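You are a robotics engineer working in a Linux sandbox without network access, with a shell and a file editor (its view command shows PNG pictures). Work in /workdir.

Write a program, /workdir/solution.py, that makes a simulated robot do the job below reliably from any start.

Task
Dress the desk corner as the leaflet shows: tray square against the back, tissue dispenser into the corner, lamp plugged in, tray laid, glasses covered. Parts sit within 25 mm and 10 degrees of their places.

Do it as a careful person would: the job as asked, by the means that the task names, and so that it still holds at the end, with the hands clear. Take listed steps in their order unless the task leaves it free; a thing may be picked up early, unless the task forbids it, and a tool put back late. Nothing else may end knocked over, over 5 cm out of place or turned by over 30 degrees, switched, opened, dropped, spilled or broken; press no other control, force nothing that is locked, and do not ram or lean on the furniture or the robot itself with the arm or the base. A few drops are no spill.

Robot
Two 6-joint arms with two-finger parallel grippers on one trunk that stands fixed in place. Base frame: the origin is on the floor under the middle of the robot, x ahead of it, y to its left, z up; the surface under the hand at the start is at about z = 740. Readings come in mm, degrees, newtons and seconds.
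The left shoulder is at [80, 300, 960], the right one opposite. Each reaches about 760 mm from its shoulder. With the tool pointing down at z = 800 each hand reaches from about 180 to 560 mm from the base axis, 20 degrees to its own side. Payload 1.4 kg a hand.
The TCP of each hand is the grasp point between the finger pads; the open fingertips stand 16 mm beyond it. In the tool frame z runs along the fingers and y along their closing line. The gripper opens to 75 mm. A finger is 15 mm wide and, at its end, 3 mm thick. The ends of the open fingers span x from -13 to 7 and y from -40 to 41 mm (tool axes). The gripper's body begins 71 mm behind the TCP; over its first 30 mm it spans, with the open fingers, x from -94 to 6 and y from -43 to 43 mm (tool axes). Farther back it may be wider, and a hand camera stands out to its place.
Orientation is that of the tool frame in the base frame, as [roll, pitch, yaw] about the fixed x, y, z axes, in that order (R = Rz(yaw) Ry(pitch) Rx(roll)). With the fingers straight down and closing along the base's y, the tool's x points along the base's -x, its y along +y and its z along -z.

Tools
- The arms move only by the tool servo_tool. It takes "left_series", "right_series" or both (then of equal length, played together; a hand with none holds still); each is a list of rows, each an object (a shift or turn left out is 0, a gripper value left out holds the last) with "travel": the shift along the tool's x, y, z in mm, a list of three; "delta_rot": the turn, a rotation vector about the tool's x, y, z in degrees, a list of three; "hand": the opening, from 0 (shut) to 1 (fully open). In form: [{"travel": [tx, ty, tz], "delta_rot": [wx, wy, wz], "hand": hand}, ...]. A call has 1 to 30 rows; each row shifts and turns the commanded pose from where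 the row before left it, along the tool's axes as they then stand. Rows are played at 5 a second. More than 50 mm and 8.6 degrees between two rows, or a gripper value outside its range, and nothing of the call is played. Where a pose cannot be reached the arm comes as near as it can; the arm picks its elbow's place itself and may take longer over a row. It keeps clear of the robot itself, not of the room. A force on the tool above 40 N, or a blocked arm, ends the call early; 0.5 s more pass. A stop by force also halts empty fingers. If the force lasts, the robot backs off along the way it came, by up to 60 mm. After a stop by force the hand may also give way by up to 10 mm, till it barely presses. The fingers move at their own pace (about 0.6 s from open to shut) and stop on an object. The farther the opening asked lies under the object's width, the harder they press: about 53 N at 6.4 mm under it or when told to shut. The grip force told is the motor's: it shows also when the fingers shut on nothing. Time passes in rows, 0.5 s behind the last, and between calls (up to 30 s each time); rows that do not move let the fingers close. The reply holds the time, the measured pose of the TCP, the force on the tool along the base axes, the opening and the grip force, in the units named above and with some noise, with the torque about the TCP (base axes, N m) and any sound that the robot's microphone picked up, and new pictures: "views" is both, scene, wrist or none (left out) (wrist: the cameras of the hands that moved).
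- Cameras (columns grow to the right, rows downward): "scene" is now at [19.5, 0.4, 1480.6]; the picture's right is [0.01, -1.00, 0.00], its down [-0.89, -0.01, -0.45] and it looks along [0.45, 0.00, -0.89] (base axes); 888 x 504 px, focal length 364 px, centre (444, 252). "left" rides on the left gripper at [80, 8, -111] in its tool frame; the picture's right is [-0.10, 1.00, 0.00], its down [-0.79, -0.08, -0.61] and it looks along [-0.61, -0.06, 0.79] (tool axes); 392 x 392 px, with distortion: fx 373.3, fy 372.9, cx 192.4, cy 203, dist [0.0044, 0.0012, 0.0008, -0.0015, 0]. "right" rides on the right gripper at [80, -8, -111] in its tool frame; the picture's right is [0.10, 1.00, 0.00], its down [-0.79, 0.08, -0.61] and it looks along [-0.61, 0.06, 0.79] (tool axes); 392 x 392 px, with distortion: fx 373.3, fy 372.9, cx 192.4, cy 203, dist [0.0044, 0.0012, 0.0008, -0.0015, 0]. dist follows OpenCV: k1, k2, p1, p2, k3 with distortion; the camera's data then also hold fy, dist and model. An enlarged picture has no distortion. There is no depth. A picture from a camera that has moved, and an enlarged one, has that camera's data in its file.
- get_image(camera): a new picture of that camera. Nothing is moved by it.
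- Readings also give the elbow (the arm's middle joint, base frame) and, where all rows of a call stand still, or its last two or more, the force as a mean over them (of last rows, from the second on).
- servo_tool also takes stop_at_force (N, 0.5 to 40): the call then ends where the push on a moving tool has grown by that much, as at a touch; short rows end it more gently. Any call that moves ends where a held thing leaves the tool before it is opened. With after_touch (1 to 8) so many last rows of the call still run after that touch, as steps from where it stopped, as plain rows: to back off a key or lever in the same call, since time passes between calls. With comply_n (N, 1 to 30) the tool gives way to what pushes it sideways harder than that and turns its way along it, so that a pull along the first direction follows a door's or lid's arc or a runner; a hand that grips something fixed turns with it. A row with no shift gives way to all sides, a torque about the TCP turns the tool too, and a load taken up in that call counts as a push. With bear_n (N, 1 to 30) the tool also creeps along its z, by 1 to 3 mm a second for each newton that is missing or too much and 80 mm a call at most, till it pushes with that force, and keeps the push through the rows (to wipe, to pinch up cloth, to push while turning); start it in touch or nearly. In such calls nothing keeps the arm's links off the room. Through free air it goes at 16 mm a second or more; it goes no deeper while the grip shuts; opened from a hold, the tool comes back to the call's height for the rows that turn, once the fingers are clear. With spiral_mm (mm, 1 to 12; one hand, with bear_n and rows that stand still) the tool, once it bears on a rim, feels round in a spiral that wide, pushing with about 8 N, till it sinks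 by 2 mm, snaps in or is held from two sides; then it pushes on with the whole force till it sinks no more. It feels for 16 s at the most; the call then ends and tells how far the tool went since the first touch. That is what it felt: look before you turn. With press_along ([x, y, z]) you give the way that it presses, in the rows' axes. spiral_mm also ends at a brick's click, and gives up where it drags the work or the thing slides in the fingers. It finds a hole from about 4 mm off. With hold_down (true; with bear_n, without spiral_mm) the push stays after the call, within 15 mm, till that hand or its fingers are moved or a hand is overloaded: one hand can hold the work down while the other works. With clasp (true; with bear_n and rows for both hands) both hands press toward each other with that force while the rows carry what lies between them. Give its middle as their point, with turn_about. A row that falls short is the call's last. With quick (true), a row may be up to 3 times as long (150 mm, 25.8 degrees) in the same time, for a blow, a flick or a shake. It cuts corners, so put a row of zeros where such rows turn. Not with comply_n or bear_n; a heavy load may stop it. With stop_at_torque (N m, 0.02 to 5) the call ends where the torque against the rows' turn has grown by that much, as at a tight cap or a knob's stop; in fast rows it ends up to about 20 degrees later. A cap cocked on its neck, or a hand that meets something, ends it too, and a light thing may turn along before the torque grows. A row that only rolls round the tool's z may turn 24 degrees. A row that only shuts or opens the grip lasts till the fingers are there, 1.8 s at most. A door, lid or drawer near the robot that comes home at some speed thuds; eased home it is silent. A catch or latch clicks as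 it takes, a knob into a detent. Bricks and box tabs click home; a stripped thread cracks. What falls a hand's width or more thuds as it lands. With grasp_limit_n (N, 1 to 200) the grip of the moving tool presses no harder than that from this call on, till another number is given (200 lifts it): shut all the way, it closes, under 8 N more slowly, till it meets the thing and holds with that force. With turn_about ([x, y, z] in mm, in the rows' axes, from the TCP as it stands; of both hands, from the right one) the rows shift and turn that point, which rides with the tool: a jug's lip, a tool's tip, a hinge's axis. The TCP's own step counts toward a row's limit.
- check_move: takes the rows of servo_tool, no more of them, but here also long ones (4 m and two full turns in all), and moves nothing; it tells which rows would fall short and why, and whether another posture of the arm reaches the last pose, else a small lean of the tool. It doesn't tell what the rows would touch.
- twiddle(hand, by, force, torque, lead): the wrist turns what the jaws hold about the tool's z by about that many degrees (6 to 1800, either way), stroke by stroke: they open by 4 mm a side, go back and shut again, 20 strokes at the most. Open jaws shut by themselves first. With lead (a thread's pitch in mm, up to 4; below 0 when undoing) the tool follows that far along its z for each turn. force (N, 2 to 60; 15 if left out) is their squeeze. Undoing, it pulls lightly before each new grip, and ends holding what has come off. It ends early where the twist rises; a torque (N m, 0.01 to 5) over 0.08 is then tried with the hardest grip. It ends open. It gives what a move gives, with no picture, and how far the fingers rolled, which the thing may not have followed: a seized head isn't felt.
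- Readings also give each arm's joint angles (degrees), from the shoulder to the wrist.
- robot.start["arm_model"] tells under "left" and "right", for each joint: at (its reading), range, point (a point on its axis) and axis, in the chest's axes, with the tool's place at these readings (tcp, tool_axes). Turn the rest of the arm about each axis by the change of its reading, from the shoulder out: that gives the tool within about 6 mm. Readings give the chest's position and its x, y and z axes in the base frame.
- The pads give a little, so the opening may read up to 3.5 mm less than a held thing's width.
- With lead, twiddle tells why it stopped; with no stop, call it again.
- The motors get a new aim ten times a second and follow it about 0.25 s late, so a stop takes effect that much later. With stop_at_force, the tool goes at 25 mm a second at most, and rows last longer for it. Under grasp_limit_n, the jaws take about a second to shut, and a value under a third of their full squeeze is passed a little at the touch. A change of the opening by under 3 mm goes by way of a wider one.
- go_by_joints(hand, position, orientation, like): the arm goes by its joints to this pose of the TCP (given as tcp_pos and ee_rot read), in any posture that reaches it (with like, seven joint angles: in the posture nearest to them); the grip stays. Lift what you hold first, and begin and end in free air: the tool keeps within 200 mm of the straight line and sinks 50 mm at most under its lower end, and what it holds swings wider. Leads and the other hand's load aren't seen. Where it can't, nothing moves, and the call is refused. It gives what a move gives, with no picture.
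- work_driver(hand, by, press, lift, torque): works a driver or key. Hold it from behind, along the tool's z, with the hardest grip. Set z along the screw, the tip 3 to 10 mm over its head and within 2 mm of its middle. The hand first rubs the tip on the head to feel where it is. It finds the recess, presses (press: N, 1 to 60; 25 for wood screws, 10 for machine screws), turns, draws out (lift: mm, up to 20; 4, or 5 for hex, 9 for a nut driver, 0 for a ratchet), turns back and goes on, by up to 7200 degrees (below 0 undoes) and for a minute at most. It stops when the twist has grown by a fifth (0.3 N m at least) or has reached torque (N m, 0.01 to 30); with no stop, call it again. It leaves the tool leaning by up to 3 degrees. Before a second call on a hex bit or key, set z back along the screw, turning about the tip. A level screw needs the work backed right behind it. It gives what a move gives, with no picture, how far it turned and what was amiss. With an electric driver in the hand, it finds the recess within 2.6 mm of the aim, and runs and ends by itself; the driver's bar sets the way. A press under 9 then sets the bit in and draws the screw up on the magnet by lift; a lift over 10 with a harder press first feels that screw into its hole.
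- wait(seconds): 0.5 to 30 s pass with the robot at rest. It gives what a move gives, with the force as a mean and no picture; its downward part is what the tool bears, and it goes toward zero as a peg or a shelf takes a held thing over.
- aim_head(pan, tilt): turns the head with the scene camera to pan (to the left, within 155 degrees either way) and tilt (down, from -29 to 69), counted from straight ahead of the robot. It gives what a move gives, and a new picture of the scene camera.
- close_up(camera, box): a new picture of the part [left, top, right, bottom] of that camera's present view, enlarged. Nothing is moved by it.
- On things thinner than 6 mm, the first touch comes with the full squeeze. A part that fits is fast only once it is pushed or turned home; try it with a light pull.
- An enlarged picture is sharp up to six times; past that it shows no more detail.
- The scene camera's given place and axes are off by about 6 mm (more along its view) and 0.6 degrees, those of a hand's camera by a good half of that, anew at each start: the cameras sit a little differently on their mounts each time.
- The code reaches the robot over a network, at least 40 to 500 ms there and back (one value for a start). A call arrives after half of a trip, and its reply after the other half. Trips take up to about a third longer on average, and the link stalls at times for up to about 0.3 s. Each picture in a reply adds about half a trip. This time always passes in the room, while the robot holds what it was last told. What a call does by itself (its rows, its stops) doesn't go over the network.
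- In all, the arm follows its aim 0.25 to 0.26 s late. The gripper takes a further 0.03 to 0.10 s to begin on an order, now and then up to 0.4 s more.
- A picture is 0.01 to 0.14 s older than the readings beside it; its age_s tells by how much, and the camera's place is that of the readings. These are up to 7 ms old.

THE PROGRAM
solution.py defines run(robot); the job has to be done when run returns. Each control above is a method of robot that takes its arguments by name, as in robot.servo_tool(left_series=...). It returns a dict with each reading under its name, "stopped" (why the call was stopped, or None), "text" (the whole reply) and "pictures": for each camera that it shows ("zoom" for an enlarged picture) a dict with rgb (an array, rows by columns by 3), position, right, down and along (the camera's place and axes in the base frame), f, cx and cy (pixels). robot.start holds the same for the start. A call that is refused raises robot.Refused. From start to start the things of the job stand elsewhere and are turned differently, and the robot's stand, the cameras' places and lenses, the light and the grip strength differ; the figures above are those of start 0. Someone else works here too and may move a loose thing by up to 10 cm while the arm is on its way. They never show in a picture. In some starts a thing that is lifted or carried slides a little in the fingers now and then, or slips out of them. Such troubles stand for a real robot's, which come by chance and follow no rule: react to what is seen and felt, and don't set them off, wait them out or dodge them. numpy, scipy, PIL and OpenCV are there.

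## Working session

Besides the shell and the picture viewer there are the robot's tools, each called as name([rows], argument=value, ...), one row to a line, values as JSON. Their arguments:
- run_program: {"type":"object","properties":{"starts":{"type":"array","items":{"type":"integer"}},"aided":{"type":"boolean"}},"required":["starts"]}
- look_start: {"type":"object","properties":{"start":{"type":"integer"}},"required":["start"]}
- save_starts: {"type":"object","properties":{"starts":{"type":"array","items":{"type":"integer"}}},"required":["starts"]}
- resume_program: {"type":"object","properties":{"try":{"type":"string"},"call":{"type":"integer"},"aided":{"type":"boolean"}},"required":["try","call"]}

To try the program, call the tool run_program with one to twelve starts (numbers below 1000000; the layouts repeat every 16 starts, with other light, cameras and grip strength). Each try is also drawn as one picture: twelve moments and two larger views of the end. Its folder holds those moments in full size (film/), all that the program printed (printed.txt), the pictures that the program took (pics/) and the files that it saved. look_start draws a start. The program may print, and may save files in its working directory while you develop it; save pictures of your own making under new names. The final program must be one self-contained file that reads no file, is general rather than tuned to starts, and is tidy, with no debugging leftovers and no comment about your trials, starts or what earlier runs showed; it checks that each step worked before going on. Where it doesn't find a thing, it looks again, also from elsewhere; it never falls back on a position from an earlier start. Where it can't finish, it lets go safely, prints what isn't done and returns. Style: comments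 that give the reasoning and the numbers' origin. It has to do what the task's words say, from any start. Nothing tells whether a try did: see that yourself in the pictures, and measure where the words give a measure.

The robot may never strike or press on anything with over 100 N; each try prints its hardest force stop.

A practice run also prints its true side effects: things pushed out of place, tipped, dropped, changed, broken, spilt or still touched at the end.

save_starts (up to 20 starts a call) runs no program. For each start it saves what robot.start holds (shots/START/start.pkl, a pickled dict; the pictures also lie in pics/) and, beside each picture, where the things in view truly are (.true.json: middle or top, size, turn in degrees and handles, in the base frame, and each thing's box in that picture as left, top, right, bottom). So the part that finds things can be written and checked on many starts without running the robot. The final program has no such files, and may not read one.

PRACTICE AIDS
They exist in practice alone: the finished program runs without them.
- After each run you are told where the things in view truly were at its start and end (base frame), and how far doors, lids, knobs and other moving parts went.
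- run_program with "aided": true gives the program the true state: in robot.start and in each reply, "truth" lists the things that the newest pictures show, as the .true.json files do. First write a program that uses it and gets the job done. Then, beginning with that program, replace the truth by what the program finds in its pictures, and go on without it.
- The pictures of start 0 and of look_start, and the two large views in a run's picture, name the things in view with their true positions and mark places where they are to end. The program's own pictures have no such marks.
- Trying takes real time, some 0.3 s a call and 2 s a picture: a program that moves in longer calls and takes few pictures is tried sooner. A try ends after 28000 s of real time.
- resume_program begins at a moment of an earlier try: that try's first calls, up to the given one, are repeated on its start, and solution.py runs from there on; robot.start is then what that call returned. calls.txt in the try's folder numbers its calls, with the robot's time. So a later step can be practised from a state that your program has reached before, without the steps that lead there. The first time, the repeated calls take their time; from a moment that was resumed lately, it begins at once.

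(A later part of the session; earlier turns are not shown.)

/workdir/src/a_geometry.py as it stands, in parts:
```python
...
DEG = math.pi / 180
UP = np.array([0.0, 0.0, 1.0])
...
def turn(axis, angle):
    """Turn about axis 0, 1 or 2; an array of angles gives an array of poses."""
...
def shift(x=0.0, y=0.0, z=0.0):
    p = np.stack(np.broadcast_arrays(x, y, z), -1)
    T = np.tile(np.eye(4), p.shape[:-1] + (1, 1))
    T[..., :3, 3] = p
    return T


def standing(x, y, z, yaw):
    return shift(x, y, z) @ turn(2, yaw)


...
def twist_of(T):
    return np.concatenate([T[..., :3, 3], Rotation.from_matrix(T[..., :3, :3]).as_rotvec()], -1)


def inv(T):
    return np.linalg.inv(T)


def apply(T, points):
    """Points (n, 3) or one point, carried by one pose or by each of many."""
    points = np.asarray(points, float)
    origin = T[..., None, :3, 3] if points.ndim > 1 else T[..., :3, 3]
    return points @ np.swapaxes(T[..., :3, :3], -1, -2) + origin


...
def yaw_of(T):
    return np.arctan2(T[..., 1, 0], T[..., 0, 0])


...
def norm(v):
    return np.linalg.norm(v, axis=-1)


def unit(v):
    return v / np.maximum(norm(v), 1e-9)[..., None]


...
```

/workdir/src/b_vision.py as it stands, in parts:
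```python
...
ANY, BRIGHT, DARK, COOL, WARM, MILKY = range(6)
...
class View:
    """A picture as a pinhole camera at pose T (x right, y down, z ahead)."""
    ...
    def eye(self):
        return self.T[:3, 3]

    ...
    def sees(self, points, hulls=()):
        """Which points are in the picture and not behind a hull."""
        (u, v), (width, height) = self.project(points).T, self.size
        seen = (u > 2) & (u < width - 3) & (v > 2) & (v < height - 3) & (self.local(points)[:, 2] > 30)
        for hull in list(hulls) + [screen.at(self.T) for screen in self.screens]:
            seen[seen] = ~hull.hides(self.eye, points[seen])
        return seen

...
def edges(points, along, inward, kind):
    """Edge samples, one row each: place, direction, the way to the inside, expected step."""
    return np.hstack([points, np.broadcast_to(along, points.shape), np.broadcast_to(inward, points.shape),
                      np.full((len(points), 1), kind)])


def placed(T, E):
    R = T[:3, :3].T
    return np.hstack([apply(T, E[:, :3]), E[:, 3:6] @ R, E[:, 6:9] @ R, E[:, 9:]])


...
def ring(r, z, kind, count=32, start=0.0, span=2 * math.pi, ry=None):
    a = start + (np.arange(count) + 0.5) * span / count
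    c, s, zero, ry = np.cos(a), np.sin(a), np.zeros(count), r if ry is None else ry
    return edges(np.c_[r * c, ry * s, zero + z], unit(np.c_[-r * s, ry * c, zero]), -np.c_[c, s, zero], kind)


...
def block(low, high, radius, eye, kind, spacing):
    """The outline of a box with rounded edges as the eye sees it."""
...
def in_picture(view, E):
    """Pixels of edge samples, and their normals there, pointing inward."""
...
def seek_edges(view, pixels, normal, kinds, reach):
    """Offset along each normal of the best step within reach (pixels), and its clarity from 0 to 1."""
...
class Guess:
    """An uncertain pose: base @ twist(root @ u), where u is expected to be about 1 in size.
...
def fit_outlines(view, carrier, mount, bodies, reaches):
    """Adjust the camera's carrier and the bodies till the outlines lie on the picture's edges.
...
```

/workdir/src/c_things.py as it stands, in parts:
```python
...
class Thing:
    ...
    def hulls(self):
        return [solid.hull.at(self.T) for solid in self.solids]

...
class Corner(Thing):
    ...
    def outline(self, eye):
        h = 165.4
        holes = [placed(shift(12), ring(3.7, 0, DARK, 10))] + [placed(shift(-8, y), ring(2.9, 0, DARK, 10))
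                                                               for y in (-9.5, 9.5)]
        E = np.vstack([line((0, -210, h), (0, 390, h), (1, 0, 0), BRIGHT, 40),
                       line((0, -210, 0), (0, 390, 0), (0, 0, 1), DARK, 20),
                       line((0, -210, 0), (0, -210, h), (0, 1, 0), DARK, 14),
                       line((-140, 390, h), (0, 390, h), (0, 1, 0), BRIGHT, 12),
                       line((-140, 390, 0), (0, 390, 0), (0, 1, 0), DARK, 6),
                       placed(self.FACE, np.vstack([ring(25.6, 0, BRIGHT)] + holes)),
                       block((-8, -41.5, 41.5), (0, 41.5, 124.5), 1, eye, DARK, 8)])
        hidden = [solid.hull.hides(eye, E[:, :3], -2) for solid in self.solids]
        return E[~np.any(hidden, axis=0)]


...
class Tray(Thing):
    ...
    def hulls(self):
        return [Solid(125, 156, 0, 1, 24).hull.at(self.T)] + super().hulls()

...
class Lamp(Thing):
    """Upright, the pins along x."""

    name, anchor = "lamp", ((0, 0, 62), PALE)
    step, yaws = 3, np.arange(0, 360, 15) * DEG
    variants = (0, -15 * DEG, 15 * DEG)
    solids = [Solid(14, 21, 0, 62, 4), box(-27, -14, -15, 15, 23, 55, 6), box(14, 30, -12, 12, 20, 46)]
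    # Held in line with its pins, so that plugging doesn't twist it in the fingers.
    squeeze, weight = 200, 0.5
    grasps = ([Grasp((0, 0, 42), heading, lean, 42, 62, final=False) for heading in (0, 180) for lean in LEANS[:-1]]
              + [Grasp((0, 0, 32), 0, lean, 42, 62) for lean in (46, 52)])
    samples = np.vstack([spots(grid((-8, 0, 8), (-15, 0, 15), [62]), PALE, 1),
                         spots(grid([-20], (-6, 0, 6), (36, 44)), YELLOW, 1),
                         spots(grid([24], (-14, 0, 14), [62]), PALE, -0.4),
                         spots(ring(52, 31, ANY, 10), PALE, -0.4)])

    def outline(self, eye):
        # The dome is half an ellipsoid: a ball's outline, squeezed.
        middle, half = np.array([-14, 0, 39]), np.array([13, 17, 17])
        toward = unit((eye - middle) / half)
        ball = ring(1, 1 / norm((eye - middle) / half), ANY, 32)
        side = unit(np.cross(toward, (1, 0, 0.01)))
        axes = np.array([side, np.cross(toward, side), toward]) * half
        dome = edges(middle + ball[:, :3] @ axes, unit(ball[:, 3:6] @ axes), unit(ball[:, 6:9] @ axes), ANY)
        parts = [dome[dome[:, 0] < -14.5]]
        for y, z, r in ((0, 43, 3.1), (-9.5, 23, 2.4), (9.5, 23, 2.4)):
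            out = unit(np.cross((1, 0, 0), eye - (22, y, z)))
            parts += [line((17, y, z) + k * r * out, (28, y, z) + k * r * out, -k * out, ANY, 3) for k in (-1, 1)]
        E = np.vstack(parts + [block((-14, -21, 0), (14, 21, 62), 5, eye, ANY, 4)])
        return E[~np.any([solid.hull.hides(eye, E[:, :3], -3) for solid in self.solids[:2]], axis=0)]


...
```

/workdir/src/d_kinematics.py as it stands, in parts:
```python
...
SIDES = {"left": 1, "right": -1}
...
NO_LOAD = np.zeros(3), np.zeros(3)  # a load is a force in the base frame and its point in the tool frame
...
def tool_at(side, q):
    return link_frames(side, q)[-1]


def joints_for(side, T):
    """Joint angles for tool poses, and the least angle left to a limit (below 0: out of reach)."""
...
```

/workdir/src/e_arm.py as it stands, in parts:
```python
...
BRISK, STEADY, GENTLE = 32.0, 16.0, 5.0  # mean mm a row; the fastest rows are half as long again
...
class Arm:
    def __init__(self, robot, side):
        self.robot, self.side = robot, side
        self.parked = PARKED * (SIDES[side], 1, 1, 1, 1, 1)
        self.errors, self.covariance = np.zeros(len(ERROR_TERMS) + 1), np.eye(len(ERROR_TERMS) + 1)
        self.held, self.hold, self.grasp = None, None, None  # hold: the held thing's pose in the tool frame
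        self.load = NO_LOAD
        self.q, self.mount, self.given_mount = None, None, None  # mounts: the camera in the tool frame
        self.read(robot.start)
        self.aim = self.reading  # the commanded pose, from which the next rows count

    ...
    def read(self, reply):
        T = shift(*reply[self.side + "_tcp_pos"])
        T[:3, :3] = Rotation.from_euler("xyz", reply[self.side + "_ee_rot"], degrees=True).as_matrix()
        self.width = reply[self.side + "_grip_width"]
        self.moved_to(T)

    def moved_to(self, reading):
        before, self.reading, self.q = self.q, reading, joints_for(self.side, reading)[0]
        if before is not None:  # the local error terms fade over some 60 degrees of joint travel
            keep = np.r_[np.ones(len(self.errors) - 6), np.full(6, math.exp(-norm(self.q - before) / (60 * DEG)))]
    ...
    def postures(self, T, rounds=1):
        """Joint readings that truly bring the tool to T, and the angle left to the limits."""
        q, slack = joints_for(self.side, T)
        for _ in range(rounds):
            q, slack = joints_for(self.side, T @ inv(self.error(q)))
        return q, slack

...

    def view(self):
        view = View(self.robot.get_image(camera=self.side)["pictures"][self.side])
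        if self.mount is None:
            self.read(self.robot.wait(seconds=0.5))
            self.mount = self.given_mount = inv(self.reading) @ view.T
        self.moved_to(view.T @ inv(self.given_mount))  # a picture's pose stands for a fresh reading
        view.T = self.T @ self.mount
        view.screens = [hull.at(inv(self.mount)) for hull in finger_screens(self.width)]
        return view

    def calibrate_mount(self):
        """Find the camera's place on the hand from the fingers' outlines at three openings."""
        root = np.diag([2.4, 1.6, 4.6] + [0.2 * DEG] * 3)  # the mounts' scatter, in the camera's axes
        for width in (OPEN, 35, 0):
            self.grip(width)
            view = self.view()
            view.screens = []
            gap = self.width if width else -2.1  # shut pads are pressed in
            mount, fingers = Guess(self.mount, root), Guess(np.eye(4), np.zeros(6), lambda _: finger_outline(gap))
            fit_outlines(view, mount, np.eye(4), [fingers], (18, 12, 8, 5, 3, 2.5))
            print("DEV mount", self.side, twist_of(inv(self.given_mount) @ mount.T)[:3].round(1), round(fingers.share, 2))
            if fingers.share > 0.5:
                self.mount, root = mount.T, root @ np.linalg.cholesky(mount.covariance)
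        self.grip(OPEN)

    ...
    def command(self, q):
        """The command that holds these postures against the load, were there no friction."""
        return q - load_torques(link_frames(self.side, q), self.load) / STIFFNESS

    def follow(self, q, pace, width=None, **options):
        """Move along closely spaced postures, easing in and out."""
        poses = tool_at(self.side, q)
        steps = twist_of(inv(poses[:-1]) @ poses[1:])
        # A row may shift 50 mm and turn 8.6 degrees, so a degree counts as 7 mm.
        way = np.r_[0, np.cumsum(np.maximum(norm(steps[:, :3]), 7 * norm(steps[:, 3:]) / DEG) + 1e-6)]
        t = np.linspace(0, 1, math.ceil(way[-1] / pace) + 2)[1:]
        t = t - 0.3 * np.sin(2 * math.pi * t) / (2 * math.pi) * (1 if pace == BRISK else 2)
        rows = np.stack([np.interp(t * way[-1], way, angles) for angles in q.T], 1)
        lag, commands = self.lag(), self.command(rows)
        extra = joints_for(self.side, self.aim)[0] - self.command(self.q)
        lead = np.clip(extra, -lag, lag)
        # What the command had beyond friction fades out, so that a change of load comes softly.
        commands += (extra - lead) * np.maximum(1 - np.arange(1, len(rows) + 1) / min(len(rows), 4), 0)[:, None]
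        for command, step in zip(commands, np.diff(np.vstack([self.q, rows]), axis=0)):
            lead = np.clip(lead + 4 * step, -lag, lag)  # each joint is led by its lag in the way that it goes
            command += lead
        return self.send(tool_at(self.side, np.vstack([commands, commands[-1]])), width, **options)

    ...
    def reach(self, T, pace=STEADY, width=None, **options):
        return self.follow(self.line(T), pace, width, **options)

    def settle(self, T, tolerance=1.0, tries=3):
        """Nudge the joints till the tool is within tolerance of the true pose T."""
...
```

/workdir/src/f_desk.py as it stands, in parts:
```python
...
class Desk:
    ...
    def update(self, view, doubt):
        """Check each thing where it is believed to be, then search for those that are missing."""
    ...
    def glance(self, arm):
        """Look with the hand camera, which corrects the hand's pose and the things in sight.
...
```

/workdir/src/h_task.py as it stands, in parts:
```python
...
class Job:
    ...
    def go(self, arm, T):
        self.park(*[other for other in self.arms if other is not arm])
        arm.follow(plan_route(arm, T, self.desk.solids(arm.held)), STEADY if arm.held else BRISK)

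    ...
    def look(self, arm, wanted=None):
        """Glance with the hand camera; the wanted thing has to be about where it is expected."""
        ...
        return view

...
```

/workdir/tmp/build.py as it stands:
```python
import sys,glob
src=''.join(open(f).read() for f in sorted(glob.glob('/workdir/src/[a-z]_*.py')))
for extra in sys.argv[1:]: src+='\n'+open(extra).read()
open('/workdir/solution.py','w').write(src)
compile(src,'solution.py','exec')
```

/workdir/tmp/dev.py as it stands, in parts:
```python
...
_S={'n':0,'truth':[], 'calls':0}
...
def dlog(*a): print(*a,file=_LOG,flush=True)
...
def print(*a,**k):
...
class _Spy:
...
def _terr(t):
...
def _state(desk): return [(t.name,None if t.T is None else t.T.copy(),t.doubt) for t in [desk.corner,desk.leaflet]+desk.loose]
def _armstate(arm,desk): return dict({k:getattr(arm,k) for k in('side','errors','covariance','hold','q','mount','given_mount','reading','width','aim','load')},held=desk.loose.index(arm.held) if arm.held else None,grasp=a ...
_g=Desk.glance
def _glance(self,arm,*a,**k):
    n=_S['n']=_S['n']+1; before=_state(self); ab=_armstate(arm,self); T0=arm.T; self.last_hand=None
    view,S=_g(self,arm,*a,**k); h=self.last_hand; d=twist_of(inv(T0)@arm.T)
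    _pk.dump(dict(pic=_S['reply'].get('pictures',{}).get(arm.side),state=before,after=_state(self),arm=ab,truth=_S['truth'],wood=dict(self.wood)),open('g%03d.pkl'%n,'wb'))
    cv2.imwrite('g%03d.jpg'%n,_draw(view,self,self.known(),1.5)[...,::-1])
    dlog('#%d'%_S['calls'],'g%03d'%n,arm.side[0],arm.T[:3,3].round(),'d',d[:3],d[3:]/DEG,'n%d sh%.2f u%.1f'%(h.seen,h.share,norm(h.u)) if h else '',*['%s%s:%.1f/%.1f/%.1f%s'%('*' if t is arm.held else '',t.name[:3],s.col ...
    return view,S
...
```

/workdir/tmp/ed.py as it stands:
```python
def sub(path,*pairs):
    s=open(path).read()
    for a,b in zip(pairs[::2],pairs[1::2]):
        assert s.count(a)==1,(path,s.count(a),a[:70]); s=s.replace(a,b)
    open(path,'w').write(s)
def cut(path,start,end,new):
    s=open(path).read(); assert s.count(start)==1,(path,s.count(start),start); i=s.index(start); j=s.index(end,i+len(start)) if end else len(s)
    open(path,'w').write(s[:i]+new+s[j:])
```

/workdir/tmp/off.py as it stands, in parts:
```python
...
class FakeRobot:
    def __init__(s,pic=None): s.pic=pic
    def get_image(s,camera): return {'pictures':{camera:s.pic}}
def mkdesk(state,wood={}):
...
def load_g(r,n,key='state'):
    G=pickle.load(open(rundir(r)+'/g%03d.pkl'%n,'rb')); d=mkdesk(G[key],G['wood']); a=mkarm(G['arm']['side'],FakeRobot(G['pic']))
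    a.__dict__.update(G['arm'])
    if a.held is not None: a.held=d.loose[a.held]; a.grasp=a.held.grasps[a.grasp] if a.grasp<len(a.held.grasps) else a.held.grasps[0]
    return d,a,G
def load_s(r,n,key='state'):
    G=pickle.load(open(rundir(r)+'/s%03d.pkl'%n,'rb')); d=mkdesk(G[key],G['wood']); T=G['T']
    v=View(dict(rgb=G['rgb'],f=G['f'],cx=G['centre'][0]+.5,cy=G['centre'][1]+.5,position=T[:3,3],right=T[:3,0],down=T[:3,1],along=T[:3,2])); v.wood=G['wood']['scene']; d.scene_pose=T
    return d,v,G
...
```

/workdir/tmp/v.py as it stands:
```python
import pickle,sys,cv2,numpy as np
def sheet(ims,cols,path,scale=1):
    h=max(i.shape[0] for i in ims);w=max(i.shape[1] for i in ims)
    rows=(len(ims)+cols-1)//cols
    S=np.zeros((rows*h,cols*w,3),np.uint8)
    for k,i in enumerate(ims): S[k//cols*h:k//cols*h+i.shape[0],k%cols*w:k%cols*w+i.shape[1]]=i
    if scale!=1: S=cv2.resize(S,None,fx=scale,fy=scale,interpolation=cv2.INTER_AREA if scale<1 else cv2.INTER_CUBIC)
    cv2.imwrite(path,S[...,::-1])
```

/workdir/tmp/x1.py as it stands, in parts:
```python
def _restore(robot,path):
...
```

View /workdir/tmp/a.png

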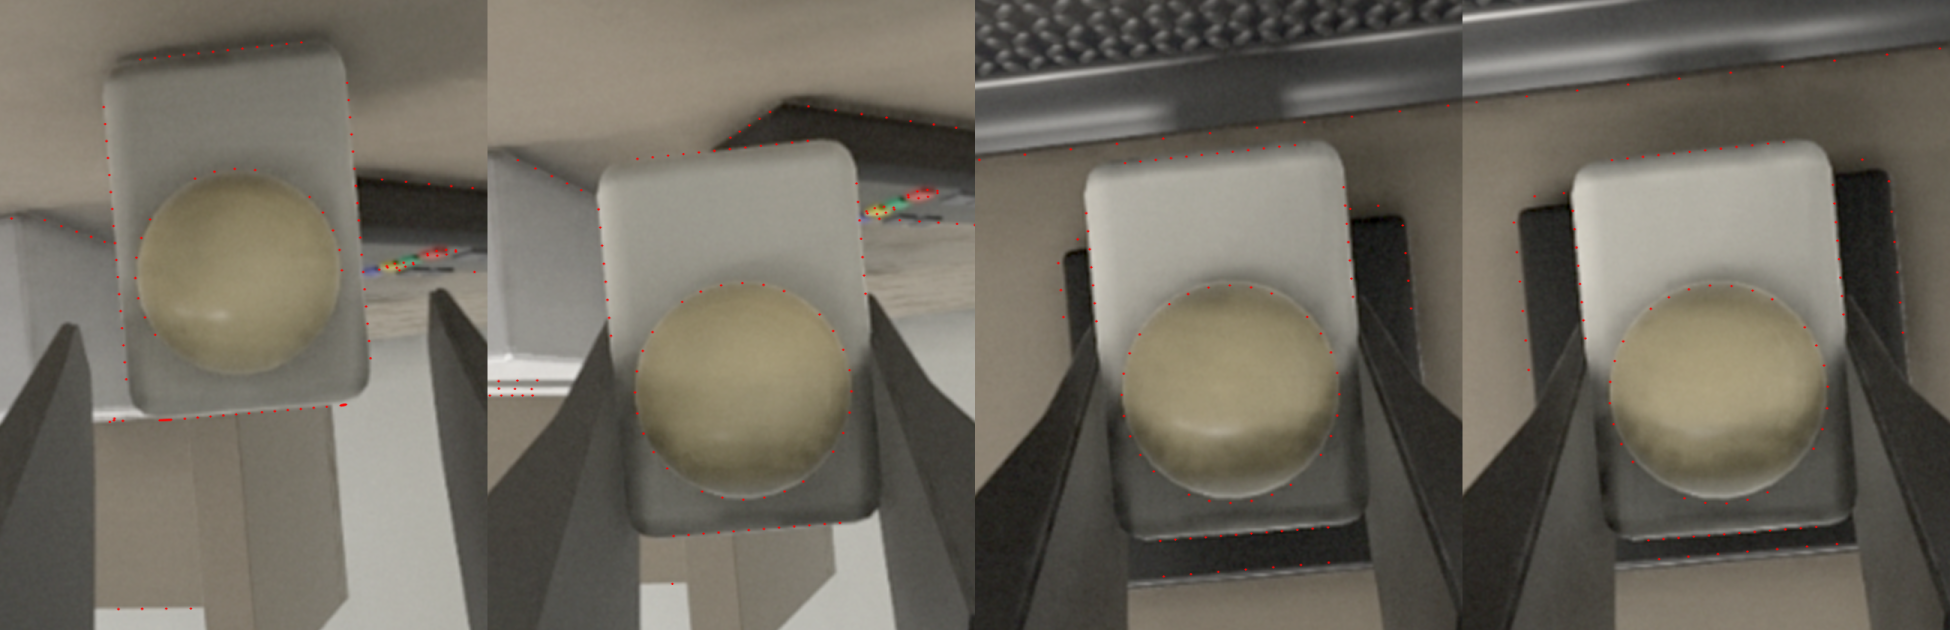

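```bash
cd /workdir/tmp; cat > l2.py <<'EOF'
from off import *
from scipy.optimize import least_squares
np.set_printoptions(precision=2)
def outline(p,eye):
    hy,h,r,dz,dr,dp,z0=p
    middle, half = np.array([-14, 0, dz]), np.array([dp, dr, dr])
    toward = unit((eye - middle) / half)
    ball = ring(1, 1 / norm((eye - middle) / half), ANY, 48)
    side = unit(np.cross(toward, (1, 0, 0.01)))
    axes = np.array([side, np.cross(toward, side), toward]) * half
    dome = edges(middle + ball[:, :3] @ axes, unit(ball[:, 3:6] @ axes), unit(ball[:, 6:9] @ axes), ANY)
    b=block((-14, -hy, z0), (14, hy, h), r, eye, ANY, 1.5)
    return dome,b
p0=np.array([21,62,5,39,17,13,0.])
for n in (20,21,23,24,25,26,27,28):
    d,a,G=load_g(16,n)
    v,S=d.glance(a)
    T=d.lamp.T
    t=[x for x in G['truth'] if 'lamp' in x['name']][0]
    T=standing(*T[:3,3],yaw_of(T))@shift(0,0,31)@turn(1,(t['tilt']-90)*DEG)@shift(0,0,-31)
    g=Guess(T,[5,5,5,DEG,0,0],lambda e:outline(p0,e)[1],d.hulls(d.lamp))
    fit_outlines(v,Guess(v.T,np.zeros(6)),np.eye(4),[g],(8,5,3,2.5))
    T=g.T; eye=apply(inv(T),v.eye); out=[]
    dome,b=outline(p0,eye)
    def res(E):
        E=placed(T,E); E=E[v.sees(E[:,:3])]
        if not len(E): return E,np.zeros(1),np.zeros(1)
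        px,nm=in_picture(v,E); m,c=seek_edges(v,px,nm,E[:,9].astype(int),4); return E,m*norm(eye)/v.f,c
    for name,sel in (('L',b[:,7]<-.7),('R',b[:,7]>.7),('top',b[:,8]<-.7),('bot',b[:,8]>.7)):
        E,m,c=res(b[sel]); out.append('%s %.2f(%d)'%(name,np.median(m),c.sum()))
    E,m,c=res(dome); nrm=E[:,6:9]@T[:3,:3]; A=np.c_[nrm[:,1],nrm[:,2],-np.ones(len(E))]
    x=least_squares(lambda x:(A@x-m)*c,np.zeros(3),loss='cauchy',f_scale=.2).x
    print(n,eye.round(),*out,'dome dy dz dr',x,int(c.sum()))
EOF
python3 l2.py
```

```text
20 [-147.    1.   86.] L 0.00(57) R -0.01(61) top -0.01(30) bot 0.00(0) dome dy dz dr [-0.04 -0.12 -0.45] 48
21 [-147.    2.   63.] L -0.03(42) R -0.06(43) top -0.02(70) bot 0.02(20) dome dy dz dr [-0.22  0.15 -0.54] 48
23 [-157.    5.   85.] L 0.00(62) R -0.02(43) top -0.00(50) bot 0.00(0) dome dy dz dr [-0.08  0.05 -0.49] 48
24 [-153.    6.   63.] L -0.01(43) R -0.03(43) top 0.00(70) bot 0.01(21) dome dy dz dr [-0.11 -0.04 -0.54] 48
25 [-146.    6.   44.] L -0.31(19) R -0.26(20) top 0.08(30) bot 0.06(26) dome dy dz dr [-0.04  0.65 -0.21] 48
26 [-144.    6.   28.] L 0.15(21) R 0.50(21) top -0.03(30) bot -0.06(30) dome dy dz dr [-0.1   0.11 -0.24] 48
27 [-145.    5.   47.] L -0.24(19) R -0.40(20) top 0.04(30) bot 0.09(30) dome dy dz dr [-0.06  0.32 -0.41] 48
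28 [-146.    5.   37.] L -0.13(19) R -0.17(19) top 0.06(30) bot 0.06(30) dome dy dz dr [-0.1  -0.28 -0.38] 48
```

```bash
cd /workdir; cat > tmp/p.py <<'EOF'
import sys; sys.path.insert(0,'/workdir/tmp')
from ed import *
c='/workdir/src/c_things.py'
sub(c,'np.array([13, 17, 17])','np.array([13, 16.5, 16.5])','squeeze, weight = 200, 0.5\n','squeeze, weight, play = 200, 0.5, (2, 0.5, 3, 0.5 * DEG, 0.7 * DEG, 0.5 * DEG)\n',
'block((-8, -41.5, 41.5), (0, 41.5, 124.5), 1, eye, DARK, 8)','block((-8, -41.5, 41.5), (0, 41.5, 124.5), 1, eye, DARK, norm(eye) / 60)')
EOF
python3 tmp/p.py
python3 - <<'EOF'
s=open('/workdir/tmp/x1.py').read()
open('/workdir/tmp/x0.py','w').write(s[:s.index('def jac')])
EOF
cat > tmp/x2.py <<'EOF'
def run(robot):
    robot=_Spy(robot)
    job,arm=_restore(robot,'/workdir/runs/016_start3/g025.pkl')
    home=job.steps[2].home; lamp=arm.held; ahead=home[:3,0]
    arm.load=-.5*UP,apply(arm.hold,(0,0,31))
    def note(tag):
        r=_S['reply']
        dlog(tag,'F',r.get('left_wrist_force'),'lamp',twist_of(inv(home)@lamp.T)*(1,1,1,57,57,57),'tip',apply(inv(home)@lamp.T,(30,0,30))-(14,0,30),_terr(lamp))
    def at(depth): return home@shift(depth-16)@inv(arm.hold)
    job.look(arm)
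    job.go(arm,at(-45)); job.look(arm)
    arm.reach(at(-15),GENTLE); job.look(arm); note('far')
    arm.reach(at(-4),GENTLE); note('a'); job.look(arm); arm.settle(at(-3),.5); note('b'); job.look(arm); arm.settle(at(-2),.5); note('c')
    arm.reach(at(2),2); note('touch'); job.look(arm)
    for force in (2,3,4,6,8,10,12,14,16,18,20):
        depth=apply(inv(home)@lamp.T,(30,0,30))[0]-14
        arm.load=-force*ahead-.5*UP,apply(arm.hold,(30,0,30))
        arm.follow(arm.postures(np.array([at(depth),at(min(depth+2,16))]),2)[0],1); note(force)
        job.look(arm); note(' seen')
        if depth>15: break
    arm.load=NO_LOAD
    arm.follow(arm.postures(np.array([at(16),at(16)]),2)[0],1); note('relaxed'); job.look(arm); note(' seen')
EOF
python3 tmp/build.py tmp/dev.py tmp/x0.py tmp/x2.py
```

```text
(no output)
```

resume_program(try="016_start3", call=127, aided=true)

```text
start 3: the program crashed; ended at 292 s after 41 calls; force stops 0; side effects: hk glow is still touched; picture: runs/018_start3/film.png
truly, at the start (base frame, mm): guest tray middle [391.0, -9.0, 749.0], turned -95.0 degrees; tissue dispenser middle [359.0, 296.0, 769.0], turned -31.0 degrees; mini water bottle middle [421.0, -245.0, 808.0], turned -174.0 degrees; small tumbler middle [377.0, -492.0, 781.0], turned 132.0 degrees; glass cover middle [281.0, -263.0, 748.0], turned 105.0 degrees; mini water bottle middle [504.0, -350.0, 808.0], turned -107.0 degrees; small tumbler middle [384.0, -408.0, 781.0], turned -176.0 degrees; glass cover middle [291.0, -394.0, 748.0], turned -94.0 degrees; television handset middle [419.0, 492.0, 749.0], turned -49.0 degrees; plug-in lamp middle [279.0, 452.0, 771.0], turned -105.0 degrees
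truly, at the end (base frame, mm): guest tray middle [425.0, -17.0, 749.0], turned -91.0 degrees; tissue dispenser middle [446.0, 319.0, 769.0], turned 0.0 degrees; mini water bottle middle [421.0, -245.0, 808.0], turned -174.0 degrees; small tumbler middle [377.0, -492.0, 781.0], turned 132.0 degrees; glass cover middle [281.0, -263.0, 748.0], turned 105.0 degrees; mini water bottle middle [504.0, -350.0, 808.0], turned -107.0 degrees; small tumbler middle [384.0, -408.0, 781.0], turned -176.0 degrees; glass cover middle [291.0, -394.0, 748.0], turned -94.0 degrees; television handset middle [419.0, 492.0, 749.0], turned -49.0 degrees; plug-in lamp middle [523.0, -9.0, 819.0], turned -90.0 degrees
Traceback (most recent call last):
  File "solution.py", line 1886, in run
    arm.follow(arm.postures(np.array([at(16),at(16)]),2)[0],1); note('relaxed'); job.look(arm); note(' seen')
    ~~~~~~~~~~^^^^^^^^^^^^^^^^^^^^^^^^^^^^^^^^^^^^^^^^^^^^^^^^
  File "solution.py", line 1002, in follow
    return self.send(tool_at(self.side, np.vstack([commands, commands[-1]])), width, **options)
           ~~~~~~~~~^^^^^^^^^^^^^^^^^^^^^^^^^^^^^^^^^^^^^^^^^^^^^^^^^^^^^^^^^^^^^^^^^^^^^^^^^^^
  File "solution.py", line 1830, in _send
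    try: return _snd(self,poses,*a,**k)
                ~~~~^^^^^^^^^^^^^^^^^^^
  File "solution.py", line 962, in send
    reply = self.robot.servo_tool(**{self.side + "_series": rows[first:first + 30]}, **options)
  File "solution.py", line 1794, in g
    r=f(**k)
Refused: row 1 steps farther than a row can; nothing moved
```

```bash
cd /workdir; cat runs/018_start3/dev.txt | cut -c1-200
```

```text
#2 g001 l [270. 455. 813.] d [ 0.7  1.8 -0.3] [-0.  -0.  -0.1] n128 sh0.93 u0.7 *lam:-0.4/1.0/1.0(0,-1,-1,0d tilt90) tis:0.7/1.0/0.4(2,-2,0,-0d) rem:0.5/0.9/0.8(-0,-2,1,-1d)
#5 g002 l [470. -14. 829.] d [ 1.1 -1.6  1.5] [0.  0.1 0.3] n31 sh0.83 u2.9 *lam:-0.3/1.0/1.0(-1,-2,2,-0d tilt89) des:1.0/0.7/0.2
#7 g003 l [501. -10. 828.] d [0.2 1.1 2.1] [-0.1 -0.1 -0. ] n57 sh0.94 u2.1 *lam:-0.2/1.0/1.0(0,-2,-0,-0d tilt89) des:1.0/0.9/0.2 tra:0.3/1.0/0.1(2,-2,-0,0d)
far F None lamp [-30.7   1.7  -2.1   0.3   0.4  -0.2] tip [-14.5   1.4  -2.3] (0,-2,-0,-0d tilt89)
a F [-2.0, 1.6, 0.6] lamp [-21.3  -0.1  -1.1   0.1   0.3  -0.1] tip [-5.2 -0.1 -1.2] (1,-3,1,-0d tilt90)
#9 g004 l [510. -11. 828.] d [ 1.   0.9 -0.2] [ 0.  -0.1  0. ] n62 sh0.89 u0.7 *lam:-0.1/1.0/1.0(-0,-2,0,-0d tilt90) des:1.0/0.8/0.2 tra:0.3/1.0/0.1(1,-2,-0,1d)
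b F [-0.5, 1.6, -0.8] lamp [-20.2   1.6  -1.8   0.1   0.3   0.2] tip [-4.1  1.6 -2. ] (-0,-3,1,0d tilt90)
#13 g005 l [511.  -9. 827.] d [1.1 1.1 0.2] [-0.1 -0.  -0. ] n60 sh0.88 u1.6 *lam:-0.3/1.0/1.0(-1,-1,0,0d tilt90) des:0.8/0.8/0.2 tra:0.4/1.0/0.1(1,-2,-0,1d)
c F [3.4, -3.9, -1.1] lamp [-18.9  -0.2  -0.5   0.2  -0.   -0.1] tip [-3.  -0.3 -0.5] (-1,-4,0,-0d tilt90)
touch F [-3.4, 2.3, -1.3] lamp [-17.5   1.2  -4.5   0.6   0.4  -0.2] tip [-1.3  0.7 -4.7] (0,-2,0,-0d tilt90)
#18 g006 l [514. -10. 825.] d [ 0.8  1.  -0.3] [ 0. -0.  0.] n61 sh0.89 u0.7 *lam:-0.4/1.0/1.0(-0,-1,0,-0d tilt90) des:0.6/0.8/0.2 tra:0.5/1.0/0.1(-0,-2,-0,1d)
2 F [-4.7, 0.7, 0.3] lamp [-18.1   1.4  -4.2   0.5   0.5  -0.2] tip [-1.8  1.  -4.5] (-0,-2,-0,-0d tilt90)
#20 g007 l [514. -10. 825.] d [ 0.5  0.6 -0.2] [-0. -0. -0.] n62 sh0.87 u0.9 *lam:-0.2/1.0/1.0(-0,-1,-0,-0d tilt90) des:0.9/0.8/0.2 tra:0.4/1.0/0.1(-1,-2,-1,1d)
 seen F None lamp [-18.5   2.   -4.5   0.5   0.6  -0.2] tip [-2.2  1.6 -4.8] (-0,-1,-0,-0d tilt90)
3 F [-3.2, -0.7, 0.0] lamp [-18.4   1.3  -4.3   0.5   0.5  -0.2] tip [-2.1  0.9 -4.6] (-0,-2,-0,-0d tilt90)
#22 g008 l [513. -10. 825.] d [ 0.4  0.7 -0.2] [ 0.  0. -0.] n62 sh0.89 u0.7 *lam:-0.3/1.0/1.0(-1,-1,-1,-0d tilt90) des:0.7/0.8/0.2 tra:0.5/1.0/0.1(-1,-2,-1,1d)
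 seen F None lamp [-18.7   2.   -4.5   0.5   0.6  -0.3] tip [-2.4  1.6 -4.8] (-1,-1,-1,-0d tilt90)
4 F [-4.4, -0.2, 0.2] lamp [-18.5   1.1  -4.5   0.3   0.6  -0.2] tip [-2.2  0.9 -4.8] (-0,-2,-0,-0d tilt90)
#24 g009 l [513. -10. 825.] d [ 0.3  0.8 -0.2] [-0.1 -0.1 -0. ] n61 sh0.87 u0.9 *lam:-0.4/1.0/1.0(-1,-1,-1,-0d tilt90) des:0.4/0.8/0.2 tra:0.7/1.0/0.1(-1,-2,-1,1d)
 seen F None lamp [-18.9   2.   -4.6   0.4   0.5  -0.1] tip [-2.6  1.7 -4.8] (-1,-1,-1,-0d tilt90)
6 F [-5.1, 0.2, 0.6] lamp [-18.8   1.5  -4.6   0.5   0.6  -0.2] tip [-2.5  1.1 -5. ] (-1,-2,-1,-0d tilt90)
#26 g010 l [513. -10. 825.] d [ 0.1  0.8 -0.2] [-0.  -0.1 -0.1] n61 sh0.87 u1.3 *lam:-0.2/1.0/1.0(-1,-1,-1,-0d tilt90) des:0.9/0.8/0.2 tra:0.4/1.0/0.1(-2,-2,-1,0d)
 seen F None lamp [-19.1   2.3  -4.6   0.5   0.6  -0.2] tip [-2.8  1.9 -4.9] (-1,-1,-1,-0d tilt90)
8 F [-10.3, 0.9, -0.9] lamp [-19.    1.4  -4.8   0.3   0.6  -0.2] tip [-2.7  1.2 -5.1] (-2,-2,-1,-0d tilt90)
#28 g011 l [513. -10. 825.] d [ 0.2  0.7 -0.2] [-0.1 -0.1 -0.1] n61 sh0.98 u1.6 *lam:-0.4/1.0/1.0(-2,-1,-1,-0d tilt90) des:0.6/1.0/0.2 tra:0.6/1.0/0.1(-2,-2,-1,0d)
 seen F None lamp [-19.1   2.2  -4.8   0.4   0.5  -0.1] tip [-2.8  1.9 -5. ] (-2,-1,-1,-0d tilt90)
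10 F [-11.8, 0.3, -0.4] lamp [-19.    1.6  -4.7   0.4   0.6  -0.1] tip [-2.7  1.3 -5.1] (-2,-2,-1,-0d tilt90)
#30 g012 l [513. -10. 825.] d [ 0.3  0.6 -0.3] [-0.  -0.2 -0.1] n60 sh1.00 u1.7 *lam:-0.3/1.0/1.0(-2,-1,-1,-0d tilt90) des:0.7/1.0/0.2 tra:0.5/1.0/0.1(-2,-2,-1,0d)
 seen F None lamp [-19.3   2.2  -4.8   0.4   0.5  -0.1] tip [-3.1  2.  -5. ] (-2,-1,-1,-0d tilt90)
12 F [-12.4, 0.4, -0.4] lamp [-18.9   1.9  -4.7   0.4   0.6  -0.1] tip [-2.6  1.6 -5. ] (-2,-1,-1,-0d tilt90)
#32 g013 l [513. -10. 825.] d [ 0.2  0.6 -0.4] [-0.  -0.1 -0. ] n60 sh0.98 u1.6 *lam:-0.3/1.0/1.0(-2,-1,-1,-0d tilt90) des:0.8/1.0/0.2 tra:0.4/1.0/0.1(-2,-2,-1,0d)
 seen F None lamp [-19.3   2.4  -4.7   0.3   0.5  -0.2] tip [-3.   2.2 -5. ] (-2,-1,-1,-0d tilt90)
14 F [-14.6, 2.0, -0.6] lamp [-19.1   1.9  -4.8   0.4   0.6  -0.2] tip [-2.7  1.6 -5.1] (-2,-1,-1,-0d tilt90)
#34 g014 l [513. -10. 825.] d [ 0.2  0.5 -0.3] [ 0.  -0.1 -0. ] n60 sh1.00 u1.8 *lam:-0.4/1.0/1.0(-2,-1,-1,-0d tilt90) des:0.6/1.0/0.2 tra:0.5/1.0/0.1(-2,-2,-1,0d)
 seen F None lamp [-19.4   2.4  -4.7   0.4   0.6  -0.2] tip [-3.1  2.1 -5. ] (-2,-1,-1,-0d tilt90)
16 F [-18.2, 1.1, -0.2] lamp [-19.1   1.9  -4.7   0.4   0.6  -0.1] tip [-2.8  1.6 -5. ] (-2,-1,-1,-0d tilt90)
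#36 g015 l [513. -10. 825.] d [ 0.2  0.6 -0.2] [-0. -0. -0.] n60 sh1.00 u1.8 *lam:-0.3/1.0/1.0(-2,-1,-1,-0d tilt90) des:0.7/1.0/0.2 tra:0.4/1.0/0.1(-2,-2,-1,0d)
 seen F None lamp [-19.3   2.5  -4.7   0.4   0.6  -0.2] tip [-3.   2.2 -5. ] (-2,-1,-1,-0d tilt90)
18 F [-18.2, -0.9, -0.4] lamp [-19.2   1.9  -4.7   0.4   0.7  -0.1] tip [-2.8  1.6 -5.1] (-2,-1,-1,-0d tilt90)
#38 g016 l [513. -10. 825.] d [ 0.3  0.7 -0.3] [-0.  -0.1 -0. ] n60 sh1.00 u2.1 *lam:-0.3/1.0/1.0(-2,-1,-1,-0d tilt90) des:0.6/1.0/0.2 tra:0.5/1.0/0.1(-3,-2,-1,0d)
 seen F None lamp [-19.5   2.6  -4.8   0.4   0.6  -0.2] tip [-3.2  2.3 -5.1] (-2,-1,-1,-0d tilt90)
20 F [-21.4, 1.1, -0.4] lamp [-19.1   1.9  -4.4   0.4   0.6  -0. ] tip [-2.7  1.6 -4.7] (-2,-1,-0,-0d tilt90)
#40 g017 l [513. -10. 825.] d [ 0.4  0.7 -0.3] [ 0.1 -0.   0. ] n60 sh0.98 u1.9 *lam:-0.2/1.0/1.0(-3,-1,-1,-0d tilt90) des:0.9/1.0/0.2 tra:0.3/1.0/0.1(-2,-2,-1,0d)
 seen F None lamp [-19.6   2.5  -4.6   0.4   0.6  -0.1] tip [-3.2  2.2 -4.9] (-3,-1,-1,-0d tilt90)
```

```bash
cd /workdir/tmp; cat > m1.py <<'EOF'
from off import *
np.set_printoptions(precision=2)
for f in sorted(glob.glob('../shots/*/start.pkl'))[:8]:
    S=pickle.load(open(f,'rb')); out=[]
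    for side in SIDES:
        T=shift(*S[side+'_tcp_pos']); T[:3,:3]=Rotation.from_euler('xyz',S[side+'_ee_rot'],degrees=True).as_matrix()
        M=inv(T)@View(S['pictures'][side]).T; t=twist_of(M); out+=[t[:3],t[3:]/DEG, inv(M)[:3,3]]
    print(*out)
print(S['pictures']['left']['position'],S['pictures']['left']['right'],S['left_tcp_pos'],S['left_ee_rot'])
for n in (2,5):
    d,a,G=load_g(16,n); t=twist_of(a.given_mount); print(t[:3],t[3:]/DEG,inv(a.given_mount)[:3,3])
EOF
python3 m1.py; ls ../data ../pics | head -40
```

```text
[  79.79    7.82 -110.72] [-28.47 -31.37  91.75] [ -0.05  -4.42 136.63] [  80.     -7.75 -110.51] [-30.53 -27.75  81.13] [  0.04  -4.05 136.59]
[  79.92    7.14 -110.8 ] [-28.44 -31.36  91.75] [  0.67  -4.35 136.73] [  80.59   -7.92 -110.33] [-30.57 -27.76  81.1 ] [  0.09  -3.56 136.81]
[  80.48    8.82 -110.69] [-28.49 -31.44  91.74] [ -0.9   -3.93 137.08] [  80.31   -7.82 -110.38] [-30.61 -27.81  81.  ] [ -0.02  -3.98 136.67]
[  80.01    8.08 -110.6 ] [-28.49 -31.36  91.8 ] [ -0.29  -4.15 136.68] [  80.7    -8.03 -110.25] [-30.69 -27.71  81.13] [ -0.03  -3.53 136.82]
[  79.86    8.47 -110.51] [-28.52 -31.46  91.78] [ -0.6   -4.4  136.53] [  80.22   -7.92 -110.26] [-30.6  -27.85  81.11] [  0.25  -3.98 136.53]
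[  80.94    7.92 -110.7 ] [-28.49 -31.45  91.74] [  0.03  -3.65 137.31] [  80.49   -7.67 -110.28] [-30.54 -27.81  81.09] [ -0.03  -3.66 136.7 ]
[  81.27    8.57 -110.66] [-28.29 -31.38  91.77] [ -0.37  -2.92 137.53] [  80.11   -7.48 -110.29] [-30.46 -27.78  81.18] [ -0.07  -3.79 136.46]
[  81.46    7.82 -110.43] [-28.37 -31.4   91.83] [  0.35  -2.81 137.42] [  80.43   -7.64 -110.16] [-30.51 -27.66  81.18] [ -0.19  -3.34 136.57]
[ 225.2  307.7 1142.2] [0.11 0.99 0.  ] [306.8, 299.5, 1031.9] [179.9, 0.1, 179.6]
[  79.87    7.49 -110.63] [-28.41 -31.36  91.76] [  0.37  -4.21 136.59]
[  80.41   -7.59 -110.58] [-30.58 -27.67  81.09] [ -0.38  -3.77 136.88]
../data:
grip0.pkl
log0.pkl
log1.pkl
log10.pkl
log11.pkl
log13.pkl
log14.pkl
log2.pkl
log3.pkl
log4.pkl
log5.pkl
log6.pkl
log7.pkl
log8.pkl
log9.pkl

../pics:
```

```bash
cd /workdir/tmp; cat > x3.py <<'EOF'
def run(robot):
    np.set_printoptions(precision=2)
    job=Job(robot); arm=job.arms[0]
    def mt(r,pic):
        T=shift(*r['left_tcp_pos']); T[:3,:3]=Rotation.from_euler('xyz',r['left_ee_rot'],degrees=True).as_matrix()
        t=twist_of(inv(T)@View(pic).T); return np.r_[t[:3],t[3:]/DEG,r['left_tcp_pos'],pic['position']]
    dlog(mt(robot.start,robot.start['pictures']['left']))
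    for k in range(3):
        for j in range(3):
            r=robot.servo_tool(left_series=[{'travel':[0,0,0]}],views='wrist'); dlog('same',mt(r,r['pictures']['left']))
        p=robot.get_image(camera='left'); dlog('later',mt(r,p['pictures']['left']))
        r=robot.servo_tool(left_series=[{'travel':[-10,10,0],'delta_rot':[0,0,5]}]*5,views='wrist'); dlog('moved',mt(r,r['pictures']['left']))
        p=robot.get_image(camera='left'); dlog('later',mt(r,p['pictures']['left']))
    dlog(r['text']); dlog(p['text'])
EOF
cd ..; python3 tmp/build.py tmp/dev.py tmp/x3.py
```

```text
(no output)
```

run_program(starts=[3])

```text
start 3: the program ran to its end; ended at 13 s after 18 calls; force stops 0; side effects: none; picture: runs/019_start3/film.png
truly, at the start (base frame, mm): guest tray middle [391.0, -9.0, 749.0], turned -95.0 degrees; tissue dispenser middle [359.0, 296.0, 769.0], turned -31.0 degrees; mini water bottle middle [421.0, -245.0, 808.0], turned -174.0 degrees; small tumbler middle [377.0, -492.0, 781.0], turned 132.0 degrees; glass cover middle [281.0, -263.0, 748.0], turned 105.0 degrees; mini water bottle middle [504.0, -350.0, 808.0], turned -107.0 degrees; small tumbler middle [384.0, -408.0, 781.0], turned -176.0 degrees; glass cover middle [291.0, -394.0, 748.0], turned -94.0 degrees; television handset middle [419.0, 492.0, 749.0], turned -49.0 degrees; plug-in lamp middle [279.0, 452.0, 771.0], turned -105.0 degrees
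truly, at the end (base frame, mm): guest tray middle [391.0, -9.0, 749.0], turned -95.0 degrees; tissue dispenser middle [359.0, 296.0, 769.0], turned -31.0 degrees; mini water bottle middle [421.0, -245.0, 808.0], turned -174.0 degrees; small tumbler middle [377.0, -492.0, 781.0], turned 132.0 degrees; glass cover middle [281.0, -263.0, 748.0], turned 105.0 degrees; mini water bottle middle [504.0, -350.0, 808.0], turned -107.0 degrees; small tumbler middle [384.0, -408.0, 781.0], turned -176.0 degrees; glass cover middle [291.0, -394.0, 748.0], turned -94.0 degrees; television handset middle [419.0, 492.0, 749.0], turned -49.0 degrees; plug-in lamp middle [279.0, 452.0, 771.0], turned -105.0 degrees
```

```bash
cd /workdir; cat runs/019_start3/dev.txt | cut -c1-200
```

```text
[  80.49    8.51 -110.77  -28.47  -31.4    91.76  306.8   298.3  1031.1   226.2   307.9  1141.7 ]
same [  80.29    8.51 -110.81  -28.39  -31.34   91.8   306.8   298.2  1031.2   226.2   307.8  1141.7 ]
same [  80.29    8.51 -110.81  -28.39  -31.34   91.8   306.8   298.2  1031.2   226.2   307.8  1141.7 ]
same [  80.29    8.51 -110.91  -28.39  -31.34   91.8   306.8   298.2  1031.1   226.2   307.8  1141.7 ]
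later [  80.29    8.51 -110.91  -28.39  -31.34   91.8   306.8   298.2  1031.1   226.2   307.8  1141.7 ]
moved [  80.29    8.61 -110.93  -28.43  -31.32   91.78  344.8   327.5  1028.6   270.    360.8  1138.7 ]
later [  80.29    8.61 -110.83  -28.41  -31.3    91.74  344.8   327.5  1028.6   270.    360.8  1138.6 ]
same [  80.16    8.54 -110.93  -28.42  -31.3    91.73  344.8   327.7  1028.5   270.1   360.9  1138.6 ]
same [  80.26    8.51 -110.93  -28.43  -31.3    91.72  344.9   327.7  1028.5   270.1   360.9  1138.6 ]
same [  80.26    8.51 -110.93  -28.43  -31.3    91.72  344.9   327.7  1028.5   270.1   360.9  1138.6 ]
later [  80.26    8.51 -110.93  -28.43  -31.3    91.72  344.9   327.7  1028.5   270.1   360.9  1138.6 ]
moved [  80.3     8.81 -110.56  -28.49  -31.33   91.79  355.8   333.9  1027.2   283.8   373.3  1136.8 ]
later [  80.3     8.81 -110.56  -28.5   -31.33   91.78  355.8   333.9  1027.2   283.8   373.3  1136.8 ]
same [  80.39    8.77 -110.56  -28.5   -31.33   91.78  355.9   333.9  1027.2   283.8   373.3  1136.8 ]
same [  80.43    8.86 -110.46  -28.51  -31.33   91.77  355.9   333.9  1027.3   283.8   373.4  1136.8 ]
same [  80.34    8.9  -110.46  -28.52  -31.33   91.77  355.9   333.9  1027.3   283.9   373.4  1136.8 ]
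later [  80.34    8.9  -110.56  -28.52  -31.33   91.77  355.9   333.9  1027.3   283.9   373.4  1136.9 ]
moved [  80.4     8.39 -110.75  -28.49  -31.34   91.79  369.3   339.5  1025.9   300.1   384.7  1135.3 ]
later [  80.81    8.74 -110.76  -28.49  -31.36   91.74  369.3   339.5  1025.9   299.9   385.2  1135.3 ]
time_s: 12.9
left_tcp_pos: [369.3, 339.5, 1025.9]
left_ee_rot: [179.5, 1.0, 152.0]
left_wrist_force: [2.5, 0.4, 1.2]
left_wrist_torque: [-0.02, 0.05, 0.07]
left_grip_width: 75.1
left_grasp_force: 0.0
left_joint angles: [-3.1, 17.1, 0.0, 74.1, 87.6, 89.9, -31.1]
left_elbow: [158.3, 305.0, 1211.9]
left hand out of reach, approached as far as the arm can: row 2 (row 2: joint 4 at its end (1 is at the shoulder); short by 14.0 mm and 5.0 degrees)
right_tcp_pos: [275.1, -188.3, 1032.2]
right_ee_rot: [179.7, -0.1, -179.9]
right_wrist_force: [0.0, -0.8, -0.7]
right_wrist_torque: [-0.03, 0.01, -0.02]
right_grip_width: 75.1
right_grasp_force: 0.1
right_joint angles: [23.2, 3.2, 0.0, 89.4, 87.4, 89.7, 23.1]
right_elbow: [91.9, -285.9, 1223.9]
left joints allow a turn about the tool's z of: [80.0, -160.0]
chest position: [-0.1, 0.1, 960.1]
chest axes: [[1.0, 0.0, 0.0], [0.0, 1.0, 0.0], [0.0, 0.0, 1.0]]
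head pan, tilt: [-0.6, 61.9]
taken
```

```bash
cd /workdir; cat > tmp/p.py <<'EOF'
import sys; sys.path.insert(0,'/workdir/tmp')
from ed import *
a='/workdir/src/e_arm.py'
cut(a,'    def view(self):','        view.T = self.T @ self.mount','''    def view(self):
        view = View(self.send(self.aim[None], views="wrist")["pictures"][self.side])
        if self.mount is None:
            self.mount = inv(self.reading) @ view.T
''')
sub(a,'''        self.q, self.mount, self.given_mount = None, None, None  # mounts: the camera in the tool frame''','''        self.q, self.mount = None, None  # mount: the camera's pose in the tool frame''',
'''            print("DEV mount", self.side, twist_of(inv(self.given_mount) @ mount.T)[:3].round(1), round(fingers.share, 2))
''','',
'''        self.moved_to(T)

    def moved_to(self, reading):
        before, self.reading, self.q = self.q, reading, joints_for(self.side, reading)[0]
''','''        before, self.reading, self.q = self.q, T, joints_for(self.side, T)[0]
''')
cut(a,'    def follow(','        for command, step in','''    def follow(self, q, pace, width=None, **options):
        """Move along closely spaced postures, easing in and out."""
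        lag, poses = self.lag(), tool_at(self.side, q)
        extra = joints_for(self.side, self.aim)[0] - self.command(self.q)
        lead = np.clip(extra, -lag, lag)
        # What the command had beyond friction fades out, so that a change of load comes softly.
        fading = 1 + int(np.abs(extra - lead).max() / (1.5 * DEG))
        steps = twist_of(inv(poses[:-1]) @ poses[1:])
        # A row may shift 50 mm and turn 8.6 degrees, so a degree counts as 7 mm.
        way = np.r_[0, np.cumsum(np.maximum(norm(steps[:, :3]), 7 * norm(steps[:, 3:]) / DEG) + 1e-6)]
        t = np.linspace(0, 1, math.ceil(way[-1] / pace) + fading + 1)[1:]
        t = t - 0.3 * np.sin(2 * math.pi * t) / (2 * math.pi) * (1 if pace == BRISK else 2)
        rows = np.stack([np.interp(t * way[-1], way, angles) for angles in q.T], 1)
        commands = self.command(rows) + np.outer(np.maximum(1 - np.arange(1, len(t) + 1) / fading, 0), extra - lead)
''')
d='/workdir/tmp/dev.py'
sub(d,"'mount','given_mount',","'mount',")
o='/workdir/tmp/off.py'
sub(o,"def get_image(s,camera): return {'pictures':{camera:s.pic}}","def get_image(s,camera): return {'pictures':{camera:s.pic}}",
"    a.__dict__.update(G['arm'])\n","""    a.__dict__.update(G['arm'])
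    def send(*x,**k):
        if 'reply' in G: a.read(G['reply'])
        return {'pictures':{a.side:G['pic']}}
    a.send=send
""")
sub(d,"dict(pic=_S['reply'].get('pictures',{}).get(arm.side),","dict(pic=_S['reply'].get('pictures',{}).get(arm.side),reply={k:v for k,v in _S['reply'].items() if k not in('pictures','truth')},")
EOF
python3 tmp/p.py
cat > tmp/x2.py <<'EOF'
def run(robot):
    robot=_Spy(robot)
    job,arm=_restore(robot,'/workdir/runs/016_start3/g025.pkl')
    home=job.steps[2].home; lamp=arm.held; ahead=home[:3,0]
    arm.load=-.5*UP,apply(arm.hold,(0,0,31))
    def tip(): return apply(inv(home)@lamp.T,(30,0,30))-(14,0,30)
    def note(tag):
        r=_S['reply']
        dlog('#%d'%_S['calls'],tag,'F',r.get('left_wrist_force'),'rot',twist_of(inv(home)@lamp.T)[3:]*57,'tip',tip(),_terr(lamp))
    def at(depth,y=0,z=0): return home@shift(depth-16,y,z)@inv(arm.hold)
    def press(force): arm.load=-force*ahead-.5*UP,apply(arm.hold,(30,0,30))
    job.look(arm)
    job.go(arm,at(-45)); job.look(arm)
    arm.reach(at(-15),GENTLE); job.look(arm); note('far')
    arm.reach(at(-5),GENTLE); note('a'); job.look(arm); arm.settle(at(-4),.5); note('b'); job.look(arm); note('c')
    arm.reach(at(-1),1); note('d')
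    press(2.5)
    arm.follow(arm.postures(np.array([at(-1),at(-1)]),2)[0],1); note('touch'); job.look(arm); note(' seen')
    for k in range(3):
        depth=tip()[0]
        if depth>1.5: break
        arm.follow(arm.postures(np.array([at(depth),at(depth)]),2)[0],1); note('again')
        arm.settle(at(tip()[0]),.3,2); note('settle')
    job.look(arm); note(' seen')
    for force in (4,6,8,10,12,14,16,18,20):
        depth=tip()[0]
        press(force)
        arm.follow(arm.postures(np.array([at(depth),at(min(depth+1,16))]),2)[0],1); note(force)
        job.look(arm); note(' seen')
        if depth>15: break
    arm.load=NO_LOAD
    arm.follow(arm.postures(np.array([at(tip()[0])]*2),2)[0],1); note('relaxed'); job.look(arm); note(' seen')
EOF
python3 tmp/build.py tmp/dev.py tmp/x0.py tmp/x2.py
```

```text
(no output)
```

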